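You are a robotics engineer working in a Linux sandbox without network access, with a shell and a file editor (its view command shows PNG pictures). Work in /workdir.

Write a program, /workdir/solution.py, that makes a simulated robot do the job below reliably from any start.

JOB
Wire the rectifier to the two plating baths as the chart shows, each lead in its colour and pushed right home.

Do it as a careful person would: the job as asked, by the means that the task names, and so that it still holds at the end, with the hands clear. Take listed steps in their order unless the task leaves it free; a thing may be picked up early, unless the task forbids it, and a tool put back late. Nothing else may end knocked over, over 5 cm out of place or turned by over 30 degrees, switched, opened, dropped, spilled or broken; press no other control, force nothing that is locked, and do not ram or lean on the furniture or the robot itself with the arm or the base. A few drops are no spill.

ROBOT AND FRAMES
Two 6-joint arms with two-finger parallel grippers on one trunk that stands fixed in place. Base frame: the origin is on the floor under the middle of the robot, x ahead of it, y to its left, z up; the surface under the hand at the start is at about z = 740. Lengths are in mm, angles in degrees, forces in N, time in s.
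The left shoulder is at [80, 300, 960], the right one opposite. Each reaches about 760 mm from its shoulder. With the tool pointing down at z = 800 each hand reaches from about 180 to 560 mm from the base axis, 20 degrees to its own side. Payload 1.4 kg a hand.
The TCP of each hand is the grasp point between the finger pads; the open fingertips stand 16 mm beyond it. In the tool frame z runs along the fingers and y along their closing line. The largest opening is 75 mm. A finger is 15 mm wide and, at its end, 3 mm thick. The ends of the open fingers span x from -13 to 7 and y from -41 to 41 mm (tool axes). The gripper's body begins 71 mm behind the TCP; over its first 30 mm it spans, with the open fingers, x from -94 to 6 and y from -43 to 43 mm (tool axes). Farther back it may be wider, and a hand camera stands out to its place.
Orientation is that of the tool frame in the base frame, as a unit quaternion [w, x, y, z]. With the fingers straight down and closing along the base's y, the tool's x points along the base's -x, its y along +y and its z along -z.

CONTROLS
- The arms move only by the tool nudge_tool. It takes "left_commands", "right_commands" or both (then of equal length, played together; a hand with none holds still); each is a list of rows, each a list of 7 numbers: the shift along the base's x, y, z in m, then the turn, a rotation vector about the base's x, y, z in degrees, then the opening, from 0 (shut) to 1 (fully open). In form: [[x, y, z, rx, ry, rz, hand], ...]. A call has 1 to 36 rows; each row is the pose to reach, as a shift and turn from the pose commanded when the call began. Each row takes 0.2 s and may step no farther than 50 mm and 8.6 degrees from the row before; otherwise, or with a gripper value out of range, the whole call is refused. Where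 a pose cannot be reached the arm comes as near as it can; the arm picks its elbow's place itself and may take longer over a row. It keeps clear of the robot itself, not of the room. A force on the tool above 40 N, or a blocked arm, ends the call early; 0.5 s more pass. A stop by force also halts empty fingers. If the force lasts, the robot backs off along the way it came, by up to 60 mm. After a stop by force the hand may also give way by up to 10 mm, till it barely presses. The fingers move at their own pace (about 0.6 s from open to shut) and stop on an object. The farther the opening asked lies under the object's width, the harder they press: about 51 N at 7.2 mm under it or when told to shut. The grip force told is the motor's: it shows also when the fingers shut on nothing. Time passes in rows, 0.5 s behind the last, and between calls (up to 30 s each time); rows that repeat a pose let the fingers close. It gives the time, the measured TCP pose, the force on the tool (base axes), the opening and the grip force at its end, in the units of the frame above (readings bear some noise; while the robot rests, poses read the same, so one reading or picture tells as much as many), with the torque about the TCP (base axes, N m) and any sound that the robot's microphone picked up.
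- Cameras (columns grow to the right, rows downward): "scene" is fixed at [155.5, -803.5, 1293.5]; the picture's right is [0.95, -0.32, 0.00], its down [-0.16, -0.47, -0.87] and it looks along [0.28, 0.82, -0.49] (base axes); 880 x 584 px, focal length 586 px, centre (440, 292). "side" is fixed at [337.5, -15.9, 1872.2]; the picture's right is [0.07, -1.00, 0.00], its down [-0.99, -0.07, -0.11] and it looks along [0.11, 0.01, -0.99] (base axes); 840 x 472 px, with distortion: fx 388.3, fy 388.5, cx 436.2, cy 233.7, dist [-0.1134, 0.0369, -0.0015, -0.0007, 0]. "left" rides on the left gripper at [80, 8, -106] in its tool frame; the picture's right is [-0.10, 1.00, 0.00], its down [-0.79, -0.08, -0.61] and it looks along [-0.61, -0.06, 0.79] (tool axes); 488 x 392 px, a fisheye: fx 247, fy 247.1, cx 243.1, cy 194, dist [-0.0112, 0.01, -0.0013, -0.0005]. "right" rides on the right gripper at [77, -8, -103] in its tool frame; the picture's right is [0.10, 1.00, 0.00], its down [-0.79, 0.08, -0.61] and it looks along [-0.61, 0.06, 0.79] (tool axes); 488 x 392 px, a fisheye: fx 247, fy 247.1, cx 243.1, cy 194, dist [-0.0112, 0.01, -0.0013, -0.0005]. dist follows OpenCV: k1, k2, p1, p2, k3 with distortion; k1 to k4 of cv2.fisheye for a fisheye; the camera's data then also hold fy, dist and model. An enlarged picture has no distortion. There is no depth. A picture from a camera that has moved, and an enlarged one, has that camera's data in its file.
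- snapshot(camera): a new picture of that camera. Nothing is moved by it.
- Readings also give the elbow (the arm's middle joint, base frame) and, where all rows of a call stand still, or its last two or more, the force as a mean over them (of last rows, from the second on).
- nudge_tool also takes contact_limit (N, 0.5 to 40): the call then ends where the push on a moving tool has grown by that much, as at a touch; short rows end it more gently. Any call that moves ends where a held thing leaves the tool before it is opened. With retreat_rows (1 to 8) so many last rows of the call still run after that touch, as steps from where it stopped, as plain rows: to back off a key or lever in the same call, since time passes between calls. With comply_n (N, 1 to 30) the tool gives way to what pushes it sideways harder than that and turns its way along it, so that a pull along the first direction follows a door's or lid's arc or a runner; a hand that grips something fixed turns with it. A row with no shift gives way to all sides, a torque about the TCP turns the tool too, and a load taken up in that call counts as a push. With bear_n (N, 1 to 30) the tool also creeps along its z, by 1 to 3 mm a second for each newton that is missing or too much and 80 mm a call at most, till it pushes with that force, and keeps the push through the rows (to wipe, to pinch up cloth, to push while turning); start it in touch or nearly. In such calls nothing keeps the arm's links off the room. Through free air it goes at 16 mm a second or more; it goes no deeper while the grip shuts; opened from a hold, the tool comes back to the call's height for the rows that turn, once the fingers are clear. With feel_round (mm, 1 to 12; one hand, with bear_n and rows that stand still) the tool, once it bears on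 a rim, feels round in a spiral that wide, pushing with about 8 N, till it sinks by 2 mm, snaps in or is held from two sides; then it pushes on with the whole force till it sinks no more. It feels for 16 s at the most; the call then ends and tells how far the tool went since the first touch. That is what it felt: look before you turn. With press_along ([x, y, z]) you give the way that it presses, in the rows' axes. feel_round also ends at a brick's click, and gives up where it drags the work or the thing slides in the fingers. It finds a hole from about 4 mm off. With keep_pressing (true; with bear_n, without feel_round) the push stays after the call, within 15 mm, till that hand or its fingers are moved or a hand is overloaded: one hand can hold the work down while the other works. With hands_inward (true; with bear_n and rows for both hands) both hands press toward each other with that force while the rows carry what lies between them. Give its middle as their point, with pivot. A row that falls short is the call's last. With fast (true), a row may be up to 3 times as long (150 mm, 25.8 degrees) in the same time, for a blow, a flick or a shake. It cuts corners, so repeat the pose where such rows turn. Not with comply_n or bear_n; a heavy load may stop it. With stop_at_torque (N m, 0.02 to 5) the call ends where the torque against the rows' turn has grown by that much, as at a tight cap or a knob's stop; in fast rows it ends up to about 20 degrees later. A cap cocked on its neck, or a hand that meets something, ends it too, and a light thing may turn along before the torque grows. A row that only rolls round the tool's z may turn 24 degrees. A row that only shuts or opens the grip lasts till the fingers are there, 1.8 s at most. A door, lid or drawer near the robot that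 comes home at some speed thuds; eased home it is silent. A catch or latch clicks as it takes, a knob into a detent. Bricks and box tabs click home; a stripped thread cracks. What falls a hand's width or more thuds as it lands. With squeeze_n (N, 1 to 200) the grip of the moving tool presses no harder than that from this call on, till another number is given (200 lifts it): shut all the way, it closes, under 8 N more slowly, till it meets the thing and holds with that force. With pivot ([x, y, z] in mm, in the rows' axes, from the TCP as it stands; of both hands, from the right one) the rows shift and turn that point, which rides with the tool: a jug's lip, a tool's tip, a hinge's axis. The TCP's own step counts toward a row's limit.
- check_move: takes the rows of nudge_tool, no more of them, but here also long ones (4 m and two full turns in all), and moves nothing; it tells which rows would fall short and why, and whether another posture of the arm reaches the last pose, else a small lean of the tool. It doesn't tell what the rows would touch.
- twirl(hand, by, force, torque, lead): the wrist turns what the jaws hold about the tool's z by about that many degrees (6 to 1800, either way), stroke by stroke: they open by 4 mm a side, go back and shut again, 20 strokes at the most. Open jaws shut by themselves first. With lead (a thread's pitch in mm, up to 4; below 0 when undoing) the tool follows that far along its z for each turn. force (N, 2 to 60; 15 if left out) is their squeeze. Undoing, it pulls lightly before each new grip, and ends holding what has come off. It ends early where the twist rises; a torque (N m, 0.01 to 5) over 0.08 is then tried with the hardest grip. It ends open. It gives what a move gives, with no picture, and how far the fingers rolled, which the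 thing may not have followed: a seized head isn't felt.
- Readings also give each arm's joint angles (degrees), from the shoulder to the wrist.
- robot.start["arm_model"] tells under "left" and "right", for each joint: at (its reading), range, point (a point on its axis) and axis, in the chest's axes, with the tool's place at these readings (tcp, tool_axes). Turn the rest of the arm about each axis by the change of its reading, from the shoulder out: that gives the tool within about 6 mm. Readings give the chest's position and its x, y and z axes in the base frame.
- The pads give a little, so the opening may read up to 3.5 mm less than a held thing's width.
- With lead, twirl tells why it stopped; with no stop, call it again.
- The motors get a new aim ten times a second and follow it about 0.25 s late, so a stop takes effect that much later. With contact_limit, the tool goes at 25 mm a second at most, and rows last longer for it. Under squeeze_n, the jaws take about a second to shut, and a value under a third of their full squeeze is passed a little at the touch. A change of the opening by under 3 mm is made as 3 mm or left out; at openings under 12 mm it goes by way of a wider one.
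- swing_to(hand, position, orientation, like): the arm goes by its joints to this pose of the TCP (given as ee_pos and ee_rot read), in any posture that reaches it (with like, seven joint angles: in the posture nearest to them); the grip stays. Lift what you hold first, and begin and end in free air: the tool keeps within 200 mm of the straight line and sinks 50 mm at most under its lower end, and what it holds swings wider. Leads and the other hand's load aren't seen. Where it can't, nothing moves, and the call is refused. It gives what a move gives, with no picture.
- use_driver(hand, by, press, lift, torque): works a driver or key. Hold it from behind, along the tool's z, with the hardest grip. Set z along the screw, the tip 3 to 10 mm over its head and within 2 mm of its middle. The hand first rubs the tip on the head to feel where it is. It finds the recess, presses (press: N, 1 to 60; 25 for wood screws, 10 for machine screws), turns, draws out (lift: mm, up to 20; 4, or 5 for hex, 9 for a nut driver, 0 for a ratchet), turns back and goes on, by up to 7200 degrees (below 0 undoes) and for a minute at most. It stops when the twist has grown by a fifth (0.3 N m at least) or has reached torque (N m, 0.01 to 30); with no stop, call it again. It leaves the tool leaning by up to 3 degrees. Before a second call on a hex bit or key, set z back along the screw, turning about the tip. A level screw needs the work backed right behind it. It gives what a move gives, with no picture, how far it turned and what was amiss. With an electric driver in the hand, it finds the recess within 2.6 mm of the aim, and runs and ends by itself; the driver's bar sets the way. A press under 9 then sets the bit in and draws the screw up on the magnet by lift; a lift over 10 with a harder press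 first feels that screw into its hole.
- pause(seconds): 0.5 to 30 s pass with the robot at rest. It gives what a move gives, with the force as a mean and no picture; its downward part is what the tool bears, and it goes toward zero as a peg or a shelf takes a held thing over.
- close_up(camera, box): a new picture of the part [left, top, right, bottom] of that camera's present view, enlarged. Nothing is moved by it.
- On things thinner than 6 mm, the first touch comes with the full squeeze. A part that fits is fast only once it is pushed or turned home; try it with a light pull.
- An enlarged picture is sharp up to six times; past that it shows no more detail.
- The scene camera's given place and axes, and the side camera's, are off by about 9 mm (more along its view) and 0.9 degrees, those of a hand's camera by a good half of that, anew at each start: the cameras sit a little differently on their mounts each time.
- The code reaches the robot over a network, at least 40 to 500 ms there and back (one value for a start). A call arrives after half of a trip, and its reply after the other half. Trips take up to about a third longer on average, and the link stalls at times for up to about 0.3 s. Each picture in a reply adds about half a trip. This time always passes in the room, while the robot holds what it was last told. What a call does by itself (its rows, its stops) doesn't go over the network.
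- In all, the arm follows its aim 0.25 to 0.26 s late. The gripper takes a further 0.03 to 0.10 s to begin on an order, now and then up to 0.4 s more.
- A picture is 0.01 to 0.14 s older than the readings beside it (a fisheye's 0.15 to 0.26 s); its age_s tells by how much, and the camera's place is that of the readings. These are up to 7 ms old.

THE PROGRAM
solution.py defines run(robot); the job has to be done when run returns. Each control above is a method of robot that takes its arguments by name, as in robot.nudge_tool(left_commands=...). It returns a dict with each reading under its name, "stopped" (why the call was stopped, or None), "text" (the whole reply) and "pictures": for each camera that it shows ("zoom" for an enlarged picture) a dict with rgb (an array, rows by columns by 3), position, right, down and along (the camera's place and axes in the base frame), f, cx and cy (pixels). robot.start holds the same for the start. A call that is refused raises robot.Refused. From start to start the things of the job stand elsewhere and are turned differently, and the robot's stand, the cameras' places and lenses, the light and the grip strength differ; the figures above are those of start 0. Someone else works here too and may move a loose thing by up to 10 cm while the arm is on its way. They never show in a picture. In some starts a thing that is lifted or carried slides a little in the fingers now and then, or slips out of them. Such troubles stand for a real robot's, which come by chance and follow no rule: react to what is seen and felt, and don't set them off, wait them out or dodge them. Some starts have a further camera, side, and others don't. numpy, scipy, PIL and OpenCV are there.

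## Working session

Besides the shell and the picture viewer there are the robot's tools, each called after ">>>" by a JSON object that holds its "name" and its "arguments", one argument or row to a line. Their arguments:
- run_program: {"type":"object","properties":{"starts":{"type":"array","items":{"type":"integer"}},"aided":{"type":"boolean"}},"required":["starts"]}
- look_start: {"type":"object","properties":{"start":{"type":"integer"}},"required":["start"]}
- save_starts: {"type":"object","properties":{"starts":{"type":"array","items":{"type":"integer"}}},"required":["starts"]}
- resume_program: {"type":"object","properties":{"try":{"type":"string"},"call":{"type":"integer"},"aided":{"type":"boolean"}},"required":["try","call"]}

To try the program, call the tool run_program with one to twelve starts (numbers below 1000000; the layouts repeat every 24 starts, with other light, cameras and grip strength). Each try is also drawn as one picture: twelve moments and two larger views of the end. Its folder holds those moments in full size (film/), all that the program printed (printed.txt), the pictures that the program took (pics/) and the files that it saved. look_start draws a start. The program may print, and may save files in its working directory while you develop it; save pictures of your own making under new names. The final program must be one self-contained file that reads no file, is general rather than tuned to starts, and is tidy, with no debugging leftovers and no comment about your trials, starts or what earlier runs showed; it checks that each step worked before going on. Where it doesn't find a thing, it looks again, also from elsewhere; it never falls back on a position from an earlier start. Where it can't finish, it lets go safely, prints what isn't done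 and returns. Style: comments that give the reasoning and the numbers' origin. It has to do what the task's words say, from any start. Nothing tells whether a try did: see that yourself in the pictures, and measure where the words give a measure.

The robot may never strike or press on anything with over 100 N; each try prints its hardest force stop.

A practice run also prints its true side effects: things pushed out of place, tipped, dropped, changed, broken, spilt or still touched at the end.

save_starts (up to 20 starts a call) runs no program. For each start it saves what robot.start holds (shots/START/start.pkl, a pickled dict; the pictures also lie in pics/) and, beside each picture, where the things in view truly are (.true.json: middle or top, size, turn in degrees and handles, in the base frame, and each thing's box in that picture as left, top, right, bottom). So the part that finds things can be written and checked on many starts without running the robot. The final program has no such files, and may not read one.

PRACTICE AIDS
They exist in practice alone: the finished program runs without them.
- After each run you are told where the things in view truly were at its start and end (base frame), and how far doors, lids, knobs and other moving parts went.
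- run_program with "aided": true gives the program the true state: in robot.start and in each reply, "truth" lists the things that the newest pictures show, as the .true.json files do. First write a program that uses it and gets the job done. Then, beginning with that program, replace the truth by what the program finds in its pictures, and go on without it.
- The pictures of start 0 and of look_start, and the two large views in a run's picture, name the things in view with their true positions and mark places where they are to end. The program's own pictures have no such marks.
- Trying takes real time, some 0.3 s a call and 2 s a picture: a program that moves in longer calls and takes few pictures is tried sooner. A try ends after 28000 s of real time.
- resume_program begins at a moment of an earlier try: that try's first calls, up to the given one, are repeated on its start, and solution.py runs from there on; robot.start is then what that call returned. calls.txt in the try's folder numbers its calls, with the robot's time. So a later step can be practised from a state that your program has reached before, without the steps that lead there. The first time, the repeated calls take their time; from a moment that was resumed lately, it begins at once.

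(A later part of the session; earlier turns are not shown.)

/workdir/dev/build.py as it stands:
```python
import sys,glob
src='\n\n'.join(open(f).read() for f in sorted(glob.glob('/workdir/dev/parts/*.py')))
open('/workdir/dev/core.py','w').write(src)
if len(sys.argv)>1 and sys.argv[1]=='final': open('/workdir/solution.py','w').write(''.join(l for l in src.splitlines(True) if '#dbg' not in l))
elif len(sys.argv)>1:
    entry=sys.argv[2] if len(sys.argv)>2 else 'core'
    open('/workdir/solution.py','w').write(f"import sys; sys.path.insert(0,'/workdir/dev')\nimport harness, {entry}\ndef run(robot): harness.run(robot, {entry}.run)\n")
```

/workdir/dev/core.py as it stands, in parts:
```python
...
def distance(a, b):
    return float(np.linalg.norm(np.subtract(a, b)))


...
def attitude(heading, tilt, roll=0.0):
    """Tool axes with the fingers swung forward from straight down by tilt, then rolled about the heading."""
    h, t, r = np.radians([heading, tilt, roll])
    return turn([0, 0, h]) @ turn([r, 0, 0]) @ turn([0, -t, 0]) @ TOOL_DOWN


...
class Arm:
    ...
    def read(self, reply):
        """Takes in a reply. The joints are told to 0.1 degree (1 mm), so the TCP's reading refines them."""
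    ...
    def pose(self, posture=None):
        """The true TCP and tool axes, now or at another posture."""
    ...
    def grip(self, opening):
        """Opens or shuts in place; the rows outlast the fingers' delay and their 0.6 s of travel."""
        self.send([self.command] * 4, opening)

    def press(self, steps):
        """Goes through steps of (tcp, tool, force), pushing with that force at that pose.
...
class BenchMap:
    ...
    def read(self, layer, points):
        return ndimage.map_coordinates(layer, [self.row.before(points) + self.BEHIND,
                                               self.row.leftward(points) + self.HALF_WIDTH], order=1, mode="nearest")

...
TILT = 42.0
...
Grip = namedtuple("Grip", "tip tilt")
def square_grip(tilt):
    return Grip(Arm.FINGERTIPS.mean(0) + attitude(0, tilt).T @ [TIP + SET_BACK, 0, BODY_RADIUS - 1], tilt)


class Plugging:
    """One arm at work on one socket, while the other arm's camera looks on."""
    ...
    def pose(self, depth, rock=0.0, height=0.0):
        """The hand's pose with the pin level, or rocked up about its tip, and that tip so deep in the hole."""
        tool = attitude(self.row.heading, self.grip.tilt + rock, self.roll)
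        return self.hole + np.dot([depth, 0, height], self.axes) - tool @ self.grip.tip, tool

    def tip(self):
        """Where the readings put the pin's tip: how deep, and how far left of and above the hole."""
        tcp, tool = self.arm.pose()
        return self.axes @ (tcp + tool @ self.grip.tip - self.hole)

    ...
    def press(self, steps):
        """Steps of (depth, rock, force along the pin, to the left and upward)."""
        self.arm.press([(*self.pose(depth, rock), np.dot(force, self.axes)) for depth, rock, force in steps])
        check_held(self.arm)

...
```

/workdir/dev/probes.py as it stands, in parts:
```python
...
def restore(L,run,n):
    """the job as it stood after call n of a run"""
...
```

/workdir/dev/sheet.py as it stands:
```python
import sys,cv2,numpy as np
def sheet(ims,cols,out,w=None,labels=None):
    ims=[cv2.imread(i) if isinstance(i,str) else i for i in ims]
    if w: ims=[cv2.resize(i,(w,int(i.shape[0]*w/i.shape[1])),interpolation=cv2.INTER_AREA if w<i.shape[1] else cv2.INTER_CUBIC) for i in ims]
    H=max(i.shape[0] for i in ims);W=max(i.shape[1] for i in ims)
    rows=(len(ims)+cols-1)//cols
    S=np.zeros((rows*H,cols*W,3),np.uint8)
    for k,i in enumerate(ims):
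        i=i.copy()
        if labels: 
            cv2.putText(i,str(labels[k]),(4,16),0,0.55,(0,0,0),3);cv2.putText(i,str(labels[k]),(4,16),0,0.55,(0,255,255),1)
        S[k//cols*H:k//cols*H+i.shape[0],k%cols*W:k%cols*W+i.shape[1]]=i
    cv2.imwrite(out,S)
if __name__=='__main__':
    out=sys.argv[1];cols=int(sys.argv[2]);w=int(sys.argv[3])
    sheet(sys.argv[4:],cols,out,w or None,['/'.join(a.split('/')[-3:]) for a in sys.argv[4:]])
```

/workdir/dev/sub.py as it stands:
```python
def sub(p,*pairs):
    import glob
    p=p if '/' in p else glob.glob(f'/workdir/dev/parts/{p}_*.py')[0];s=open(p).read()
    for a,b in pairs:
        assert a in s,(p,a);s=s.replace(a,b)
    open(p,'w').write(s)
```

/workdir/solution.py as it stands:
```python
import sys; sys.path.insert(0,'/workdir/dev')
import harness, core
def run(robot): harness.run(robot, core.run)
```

```bash
cd /workdir && cat dev/x3.py | head -30; dev/s 024 4 125 146; dev/s 024 4 160 224 150
```

```text
from core import *
import re
def run(L):
    rig=Rig(L);arm=rig.arms[0]
    for y,z in((150,815),(300,815),(300,757),(150,757),(0,815),(420,815),(300,870)):
        for h,t,r in((0,42,0),(45,42,0),(90,42,0),(-90,42,0),(90,10,0),(90,42,-16),(90,42,16)):
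            T=attitude(h,t,r);p0=np.array([360.,y,900]) 
            if arm.chain.margin(p0,T)<2: continue
            if (h,t,r)==(0,42,0) or True: 
                try: arm.swing(np.array([360.,300,960]),T)
                except Trouble: continue
            s,S=arm.chain.forward(arm.command)[:2];rv=np.degrees(turn_vector(T@S.T));X=np.arange(360,180,-5.2)
            rows=[np.r_[(np.array([x,y,z])-s)/1000,rv,.15].tolist() for x in X]
            txt=L.check_move(left_commands=rows)['text'];m=re.search(r'row (\d+): ([^;]*);',txt)
            if m:
                x=X[int(m.group(1))-1];P=hand_points(np.array([x,y,z]),T,11);k=P[:,0].argmin()
                print(y,z,h,t,r,'x',round(x),'nearest',P[k].round(),'margin',round(arm.chain.margin(np.array([x,y,z]),T)),m.group(2))
            else: print(y,z,h,t,r,txt[:100])
 125    held [-1.05 -0.   -9.53] 45.0 0.91 disc [ 0.  -1.   1.2] 0.9 room 12.9
 130    lined [-2.18  0.03  0.99]
 131    touch [1.44 1.65 0.42]
 132    sway 0 [1.96 1.33 0.18]
 133    sway 1.8 [ 7.62 -2.46 -0.32]
 133    in  right [ 7.62 -2.46 -0.32]
 135    push 11.0 1.8 [13.15 -2.42  1.32] [0.13 0.81 0.  ]
 136    push 12.5 -1.8 [13.34 -1.32  1.13] [ 0.    0.07 -0.11]
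 137    push 14.0 1.5 [15.04 -3.6   2.4 ] [0.06 0.51 0.04]
 138    push 15.5 -2.2 [14.67 -1.89  1.78] [ 0.05  0.05 -0.17]
 139    push 17.0 1.5 [15.84 -4.39  2.55] [0.07 0.58 0.04]
 140    push 18.5 -2.6 [15.28 -2.15  2.23] [ 0.03  0.15 -0.09]
 141    push 20.0 1.4 [18.12 -4.82  3.62] [0.06 0.66 0.11]
 142    > heard: snap
 142    push 21.5 -3.0 [19.59 -2.8   2.97] [ 0.04 -0.01 -0.18]
 143    push 23.0 1.2 [20.23 -5.4   3.5 ] [-0.04  0.86 -0.26]
 144    push 24.0 -3.4 [19.73 -3.38  3.36] [ 0.01  0.03 -0.16]

 161    hover [-2.  -0.5  0. ] 0.0 0.85
 163    down [-0.16  0.06  1.83] (42.0, 0, 0) 0.0
 164    shut [-0.07 -0.56  1.47] 10.9
 172    held [ 7.48 -0.   -5.15] 44.0 0.6 disc [-0.01  2.6   1.  ] 0.86 room 19.7
 175    held [ 6.7  0.  -5. ] 42.0 0.75 disc [-0.01  2.6   1.  ] 0.86 room 16.1
 180    lined [  2.87 -66.26  20.62]
 181    touch [  5.52 -67.62  19.52]
 182    sway 0 [  5.64 -68.53  16.84]
 183    sway 1.8 [  5.73 -67.88  16.  ]
 184    sway 2.5 [  5.67 -66.69  13.29]
 185    sway 3.2 [  5.61 -67.75  14.29]
 186    sway 4.0 [  5.59 -67.44  14.55]
 189    held [ 7.   0.  -4.8] 42.0 0.72 disc [-0.01  2.6   1.  ] 0.86 room 16.4
 194    lined [  2.96 -65.76  20.14]
 195    touch [  5.69 -67.2   18.8 ]
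 196    sway 0 [  5.89 -68.65  15.63]
 197    sway 1.8 [  5.96 -67.85  14.31]
 198    sway 2.5 [  5.98 -66.97  14.23]
 199    sway 3.2 [  6.05 -66.33  13.93]
 199    in  left [  6.05 -66.33  13.93]
 201    push 11.0 1.8 [-1.79 -2.88 -6.43] [-0.03  0.42 -0.11]
 202    push 12.5 -1.8 [-2.8  -4.19 -4.95] [-0.02  0.13  0.  ]
 203    push 14.0 1.9 [-2.38 -2.1  -5.11] [-0.05  0.44 -0.17]
 204    push 15.5 -2.2 [-2.84 -3.37 -3.01] [-0.03  0.23  0.02]
 205    push 17.0 1.9 [-2.06 -1.25 -3.79] [-0.05  0.37 -0.11]
 206    push 18.5 -2.6 [-2.86 -2.67 -2.07] [0.02 0.27 0.02]
 207    push 20.0 2.1 [-2.42 -0.5  -2.46] [-0.1   0.56 -0.12]
 208    push 21.5 -3.0 [-2.83 -1.96 -1.26] [0.   0.24 0.03]
 209    push 23.0 2.0 [-2.21  0.05 -1.17] [-0.27  0.39 -0.14]
 210    push 24.0 -3.4 [-3.28 -1.35 -0.62] [0.23 0.55 0.02]
 211    push 24.0 2.1 [-2.62  0.33 -1.13] [-0.05  0.61 -0.12]
 212    push 24.0 -3.8 [-3.35 -1.26  0.15] [ 0.05  0.35 -0.01]
 213    push 24.0 2.0 [-2.15  0.62 -0.37] [ 0.    0.49 -0.05]
 214    push 24.0 -4.2 [-3.02 -1.44  0.54] [0.01 0.27 0.03]
 222    out A+ [None, None]
 222 There is no plug in A+.
```

```bash
cd /workdir && dev/s 024 4 147 160; dev/s 024 4 223 262 | grep -v push; ls runs/024_start4/d | head -24 | tr '\n' ' '; cd runs/024_start4; python3 ../../dev/sheet.py /workdir/v/a.png 1 1240 d/015*_map.jpg d/02[23]*_map.jpg;  python3 ../../dev/sheet.py /workdir/v/b.png 3 420 d/016*_hover.jpg d/017*_held.jpg; ls film; grep -n "^16[4-7]\|^ *16[4-7]" calls.txt | cut -c1-200
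```

```text
 149    out temp [np.float64(0.7)]
 149 The yellow plug is home in temp.
 156    loose r(144,208,h96,0.85) r(109,-286,h-87,0.84) r(31,321,h76,0.84) r(88,-172,h-97,0.78) b(260,-330,h-92,0.92) b(242,166,h8
 156    plan plug [ 399. -172.] A+ left (42.0, 0, 0) 3.1

 229    loose r(144,207,h96,0.85) r(109,-287,h-87,0.84) r(33,76,h3,0.82) r(25,357,h112,0.80) b(260,-331,h-92,0.91) b(242,165,h88,0
 229    plan plug [454.  76.] A+ left (42.0, 0, 0) 3.0
 234    hover [-2.5  2.5  0. ] 0.0 0.88
 237    down [-0.29  0.11  0.89] (42.0, 0, 0) 0.0
 238    shut [ 0.06 -0.15  1.03] 10.9
 246    held [-1.01  0.   -0.48] 43.0 0.86 disc [-0.01  3.6  -0.2 ] 0.86 room 9.5
 251    lined [-2.65  0.22  0.4 ]
 252    touch [ 0.82 -1.71 -2.08]
 253    sway 0 [ 1.23 -1.38 -1.63]
 254    sway 1.8 [6.85 1.75 0.42]
 254    in  left [6.85 1.75 0.42]
 260    > heard: snap

0065_map.jpg 0065_map.pkl 0070_hover.jpg 0081_held.jpg 0099_home.jpg 0106_map.jpg 0106_map.pkl 0111_hover.jpg 0122_held.jpg 0125_held.jpg 0149_home.jpg 0156_map.jpg 0156_map.pkl 0161_hover.jpg 0172_held.jpg 0175_held.jpg 0189_held.jpg 0219_home.jpg 0229_map.jpg 0229_map.pkl 0234_hover.jpg 0246_held.jpg 0268_home.jpg 0275_map.jpg 00_0s.png
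01_35s.png
02_69s.png
03_115s.png
04_169s.png
05_236s.png
06_296s.png
07_407s.png
08_566s.png
09_699s.png
10_821s.png
11_923s.png
164:164 247.9 s nudge_tool
165:165 249.9 s nudge_tool
166:166 254.6 s nudge_tool
167:167 258.4 s nudge_tool
```

View /workdir/v/a.png

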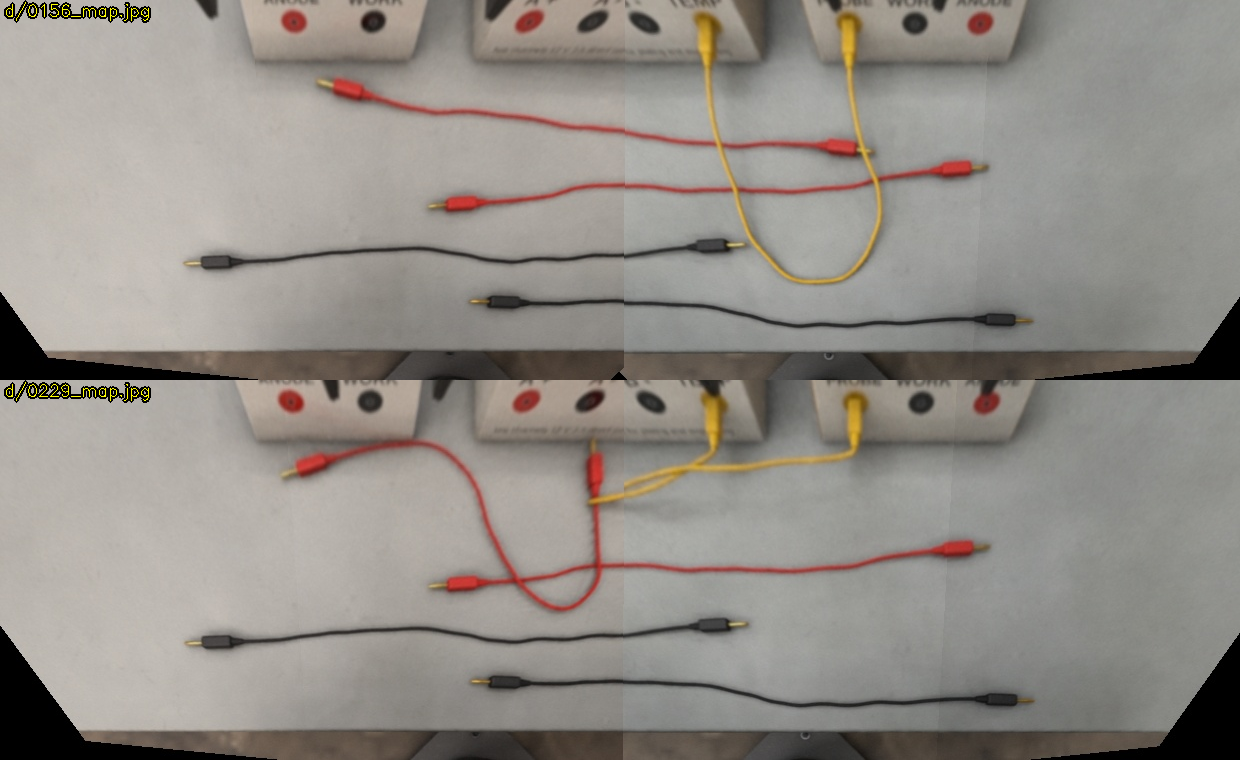

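View /workdir/v/b.png

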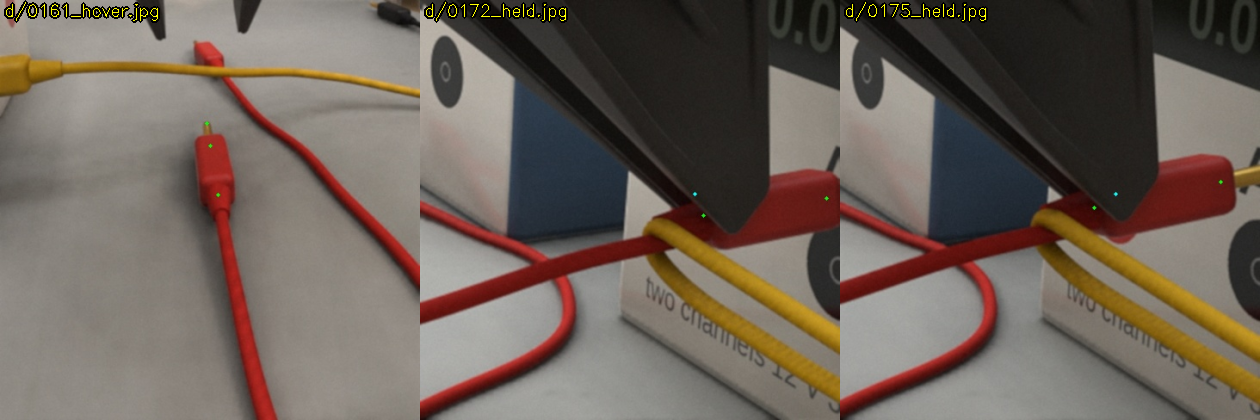

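```bash
cd /workdir/runs/024_start5; ls d/*home* | tr '\n' ' '; python3 ../../dev/sheet.py /workdir/v/a.png 3 420 d/029*_home.jpg d/045*_home.jpg d/057[5-9]_home.jpg d/061*_home.jpg d/064[0-4]_home.jpg d/065[01]_home.jpg
```

```text
d/0102_home.jpg d/0142_home.jpg d/0179_home.jpg d/0214_home.jpg d/0250_home.jpg d/0294_home.jpg d/0338_home.jpg d/0415_home.jpg d/0459_home.jpg d/0499_home.jpg d/0514_home.jpg d/0528_home.jpg d/0537_home.jpg d/0540_home.jpg d/0554_home.jpg d/0568_home.jpg d/0574_home.jpg d/0577_home.jpg d/0591_home.jpg d/0606_home.jpg d/0612_home.jpg d/0626_home.jpg d/0643_home.jpg d/0648_home.jpg d/0651_home.jpg d/0654_home.jpg d/0657_home.jpg d/0660_home.jpg 
```

View /workdir/v/a.png

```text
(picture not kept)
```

```bash
cd /workdir && cd dev && python3 - <<'E'
from sub import sub
sub('g',('''    def pose(self, depth, rock=0.0, height=0.0):
        """The hand's pose with the pin level, or rocked up about its tip, and that tip so deep in the hole."""
        tool = attitude(self.row.heading, self.grip.tilt + rock, self.roll)
''','''    def pose(self, depth, rock=0j, height=0.0):
        """The hand's pose with the pin's tip so deep in the hole. The pin is rocked up by the real part of
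        rock and to the left by its imaginary part."""
        tool = attitude(self.row.heading + rock.imag, self.grip.tilt + rock.real, self.roll)
'''))
E
cat > x4.py <<'E'
from core import *
import probes,re
def run(L):
    rundir,n,name,F,yaws=eval(open('/tmp/exp.txt').read())
    job=probes.restore(L,rundir,n);T=[l for l in open(f'/workdir/runs/{rundir}/out.txt') if l.split() and l.split()[0].isdigit() and int(l.split()[0])<=n]
    h=[l for l in T if ' held ' in l][-1];m=re.search(r'held \[(.*?)\] (\S+)',h);arm=job.rig.arms['right' in T[-1]]
    P=Plugging(job.room,arm,name);P.grip=Grip(square_grip(TILT).tip+attitude(0,TILT).T@np.array(m.group(1).split(),float),float(m.group(2)))
    def true():
        p=arm.pose()[0];return min((t['centre'] for t in L.truth if 'plug' in t['name']),key=lambda c:distance(c,p))[0]%50-11
    depth,*aside=P.tip();P.grip=P.grip._replace(tip=P.grip.tip-arm.pose()[1].T@(aside@P.axes[1:]))
    P.press([(d,0,[6,0,0]) for d in np.linspace(depth,14,4)]);d=P.tip()[0]-P.GIVE*6;rock=0
    for side,yaw in zip(itertools.cycle((1,-1)),yaws):
        rocks=np.linspace(rock,side*1.9-0.4,5)[1:]+1j*yaw;rock=rocks[-1].real
        P.press([(d+1,a+P.NOD*F,[F,0,0]) for a in rocks]);d=P.tip()[0]-P.GIVE*F
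        print(side,yaw,true(),P.tip()-[P.GIVE*F,0,0],arm.torque)
        if true()>17: break
E
cd .. && python3 dev/build.py dev x4 && echo "'024_start16',85,'gold probe',13,[0,0,0,0,1.2,1.2,-1.2,-1.2,2.4,2.4,-2.4,-2.4,3.6,3.6,-3.6,-3.6,0,0]" > /tmp/exp.txt; grep -m1 -h "is home" runs/024_start{16,4,5}/out.txt; dev/s 024 17 140 162 | grep -v push
```

```text
 101 The black plug is home in B-.
  99 The yellow plug is home in gold probe.
 102 The red plug is home in B+.
 142    loose r(169,50,h92,0.88) r(89,273,h90,0.87) r(168,-446,h-92,0.86) r(92,-226,h-90,0.80) b(221,181,h92,0.94) b(266,3,h93,0.9
 142    plan plug [447. 273.] degreasing anode left (42.0, -7, 0) 5.2
 147    hover [-1.5  4.   0. ] 1.5 0.85
 149    down [-0.21  1.05  0.24] (42.0, -7, 0) 0.0
 150    shut [0.56 1.61 0.18] 11.0
 158    held [-1.51 -0.    0.02] 43.0 0.79 disc [-0.01  1.   -0.4 ] 0.87 room 10.4
 160    lined [-4.54 -0.49 -0.69]
 161    touch [6.63 1.75 1.01]
 161    in  left [6.63 1.75 1.01]
```

```bash
cd /workdir && sed -i "s/'gold probe'/'B-'/" /tmp/exp.txt && cat /tmp/exp.txt
```

```text
'024_start16',85,'B-',13,[0,0,0,0,1.2,1.2,-1.2,-1.2,2.4,2.4,-2.4,-2.4,3.6,3.6,-3.6,-3.6,0,0]
```

>>> {"name": "resume_program", "arguments": {
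  "try": "024_start16",
  "call": 85,
  "aided": true
}}

```text
start 16: the program ran to its end; ended at 163 s after 20 calls; force stops 0; side effects: line black1 a is still touched; picture: runs/025_start16/film.png
truly, at the start (base frame, mm): red lead middle [403.0, 27.0, 742.0]; red plug middle [388.0, 279.0, 746.0], turned 101.0 degrees; red plug middle [419.0, -224.0, 746.0], turned 72.0 degrees; black lead middle [307.0, -61.0, 742.0]; black plug middle [329.0, 189.0, 746.0], turned -10.0 degrees; black plug middle [278.0, -311.0, 746.0], turned 46.0 degrees; yellow lead middle [434.0, -214.0, 742.0]; yellow plug middle [452.0, 38.0, 746.0], turned 79.0 degrees; yellow plug middle [416.0, -465.0, 746.0], turned 91.0 degrees; black lead middle [231.0, -59.0, 742.0]; black plug middle [233.0, 193.0, 746.0], turned 83.0 degrees; black plug middle [229.0, -311.0, 746.0], turned 71.0 degrees; red lead middle [315.0, -209.0, 743.0]; red plug middle [313.0, 43.0, 746.0], turned -85.0 degrees; red plug middle [312.0, -461.0, 746.0], turned 78.0 degrees
truly, at the end (base frame, mm): red lead middle [403.0, 27.0, 742.0]; red plug middle [388.0, 279.0, 746.0], turned 101.0 degrees; red plug middle [419.0, -224.0, 746.0], turned 72.0 degrees; black lead middle [299.0, -149.0, 751.0]; black plug middle [477.0, -106.0, 786.0], turned 170.0 degrees; black plug middle [293.0, -311.0, 746.0], turned 29.0 degrees; yellow lead middle [434.0, -214.0, 742.0]; yellow plug middle [452.0, 38.0, 746.0], turned 79.0 degrees; yellow plug middle [416.0, -465.0, 746.0], turned 91.0 degrees; black lead middle [229.0, -59.0, 742.0]; black plug middle [233.0, 193.0, 746.0], turned 100.0 degrees; black plug middle [229.0, -311.0, 746.0], turned 105.0 degrees; red lead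 middle [313.0, -209.0, 743.0]; red plug middle [312.0, 43.0, 746.0], turned -11.0 degrees; red plug middle [312.0, -461.0, 746.0], turned 106.0 degrees; wiring chart middle [833.0, -45.0, 1013.0], turned -91.0 degrees
```

```bash
cd /workdir; cat runs/025*/out.txt; sed -i "s/'024_start16',85,'B-'/'024_start4',133,'temp'/" /tmp/exp.txt
```

```text
   3 1 0 13.0 [13.41 -1.06  1.76] [0.05 0.41 0.09]
   4 -1 0 13.0 [13.55 -0.58  1.16] [-0.02 -0.11 -0.03]
   5 1 0 13.0 [14.69 -2.64  1.81] [ 0.1   0.36 -0.03]
   6 -1 0 13.0 [14.01 -0.68  1.51] [-0.04 -0.19 -0.07]
   7 1 1.2 13.0 [14.57 -1.36  1.83] [ 0.09  0.37 -0.11]
   8 -1 1.2 13.0 [14.45 -0.35  1.38] [-0.04 -0.1  -0.09]
   9 1 -1.2 14.0 [15.26 -2.81  1.78] [0.07 0.41 0.04]
  10 -1 -1.2 14.0 [14.5  -0.66  1.33] [-0.04 -0.03 -0.02]
  11 1 2.4 14.0 [14.83 -0.17  2.45] [-0.03  0.65 -0.23]
  12 -1 2.4 14.0 [14.87 -0.46  1.19] [ 0.   -0.35 -0.23]
  13 1 -2.4 14.0 [15.8  -2.71  2.23] [0.05 0.68 0.16]
  14 -1 -2.4 14.0 [15.46 -1.14  1.23] [-0.02 -0.17  0.1 ]
  15 1 3.6 15.0 [16.01 -0.18  2.78] [ 0.13  0.25 -0.64]
  16 -1 3.6 15.0 [15.87 -0.36  1.28] [-0.02 -0.29 -0.49]
  17 1 -3.6 15.0 [17.12 -2.86  1.95] [0.21 0.63 0.4 ]
  18 -1 -3.6 15.0 [16.5  -1.47  1.08] [-0.07 -0.33  0.3 ]
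  19 1 0 16.0 [16.74 -0.27  2.18] [-0.08  0.75 -0.01]
  20 -1 0 16.0 [16.9  -0.42  0.98] [-0.03 -0.09 -0.05]
  20 wall 59 cpu 1
```

>>> {"name": "resume_program", "arguments": {
  "try": "024_start4",
  "call": 133,
  "aided": true
}}

```text
start 4: the program ran to its end; ended at 225 s after 20 calls; force stops 0; side effects: line yellow2 a is still touched; picture: runs/026_start4/film.png
truly, at the start (base frame, mm): red lead middle [424.0, 74.0, 742.0]; red plug middle [459.0, 324.0, 746.0], turned 75.0 degrees; red plug middle [401.0, -177.0, 746.0], turned 74.0 degrees; black lead middle [296.0, 202.0, 742.0]; black plug middle [287.0, 453.0, 746.0], turned 86.0 degrees; black plug middle [305.0, -50.0, 746.0], turned 74.0 degrees; yellow lead middle [451.0, -43.0, 742.0]; yellow plug middle [462.0, 209.0, 746.0], turned 82.0 degrees; yellow plug middle [444.0, -295.0, 746.0], turned 94.0 degrees; black lead middle [240.0, -81.0, 742.0]; black plug middle [248.0, 171.0, 746.0], turned 82.0 degrees; black plug middle [231.0, -333.0, 746.0], turned 70.0 degrees; red lead middle [363.0, -38.0, 742.0]; red plug middle [345.0, 213.0, 746.0], turned 102.0 degrees; red plug middle [381.0, -290.0, 746.0], turned 73.0 degrees
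truly, at the end (base frame, mm): red lead middle [424.0, 74.0, 742.0]; red plug middle [459.0, 324.0, 746.0], turned 73.0 degrees; red plug middle [401.0, -177.0, 746.0], turned 80.0 degrees; black lead middle [296.0, 202.0, 742.0]; black plug middle [287.0, 454.0, 746.0], turned 94.0 degrees; black plug middle [305.0, -50.0, 746.0], turned 81.0 degrees; yellow lead middle [348.0, -139.0, 761.0]; yellow plug middle [477.0, -62.0, 785.0], turned -168.0 degrees; yellow plug middle [479.0, -187.0, 785.0], turned -161.0 degrees; black lead middle [238.0, -81.0, 742.0]; black plug middle [248.0, 171.0, 746.0], turned 98.0 degrees; black plug middle [231.0, -333.0, 746.0], turned 94.0 degrees; red lead middle [363.0, -38.0, 742.0]; red plug middle [345.0, 213.0, 746.0], turned 99.0 degrees; red plug middle [381.0, -290.0, 746.0], turned 76.0 degrees; wiring chart middle [830.0, 52.0, 1013.0], turned -90.0 degrees
```

```bash
cd /workdir; cat runs/026*/out.txt
```

```text
   3 1 0 12.0 [13.31 -2.29  2.16] [0.11 0.59 0.01]
   4 -1 0 13.0 [13.78 -1.27  1.37] [ 0.03  0.02 -0.08]
   5 1 0 13.0 [15.16 -3.62  2.16] [ 0.    0.77 -0.11]
   6 -1 0 13.0 [14.23 -1.58  1.22] [-0.01  0.02 -0.08]
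   7 1 1.2 13.0 [15.4  -3.46  2.61] [ 0.05  0.44 -0.07]
   8 -1 1.2 13.0 [14.62 -1.25  1.85] [-0.01 -0.07 -0.18]
   9 1 -1.2 14.0 [15.56 -3.7   2.55] [0.02 0.55 0.09]
  10 -1 -1.2 14.0 [14.82 -1.41  1.66] [ 0.02  0.05 -0.04]
  11 1 2.4 14.0 [15.18 -1.18  2.93] [ 0.01  0.44 -0.25]
  12 -1 2.4 14.0 [15.55 -1.46  2.15] [-0.01 -0.11 -0.32]
  13 1 -2.4 14.0 [16.04 -3.62  2.5 ] [0.04 0.5  0.1 ]
  14 -1 -2.4 14.0 [15.51 -1.71  1.67] [-0.05 -0.11  0.05]
  15 1 3.6 15.0 [15.98 -0.85  3.23] [ 0.03  0.49 -0.41]
  16 -1 3.6 15.0 [16.26 -0.76  1.85] [-0.02 -0.12 -0.4 ]
  17 1 -3.6 15.0 [17.2  -3.82  2.34] [0.07 0.52 0.36]
  18 -1 -3.6 15.0 [16.7  -1.77  1.32] [ 0.   -0.1   0.25]
  19 1 0 16.0 [16.71 -1.5   2.65] [ 0.06  0.44 -0.04]
  20 -1 0 16.0 [17.09 -1.38  1.77] [-0.05  0.02 -0.12]
  20 wall 49 cpu 1
```

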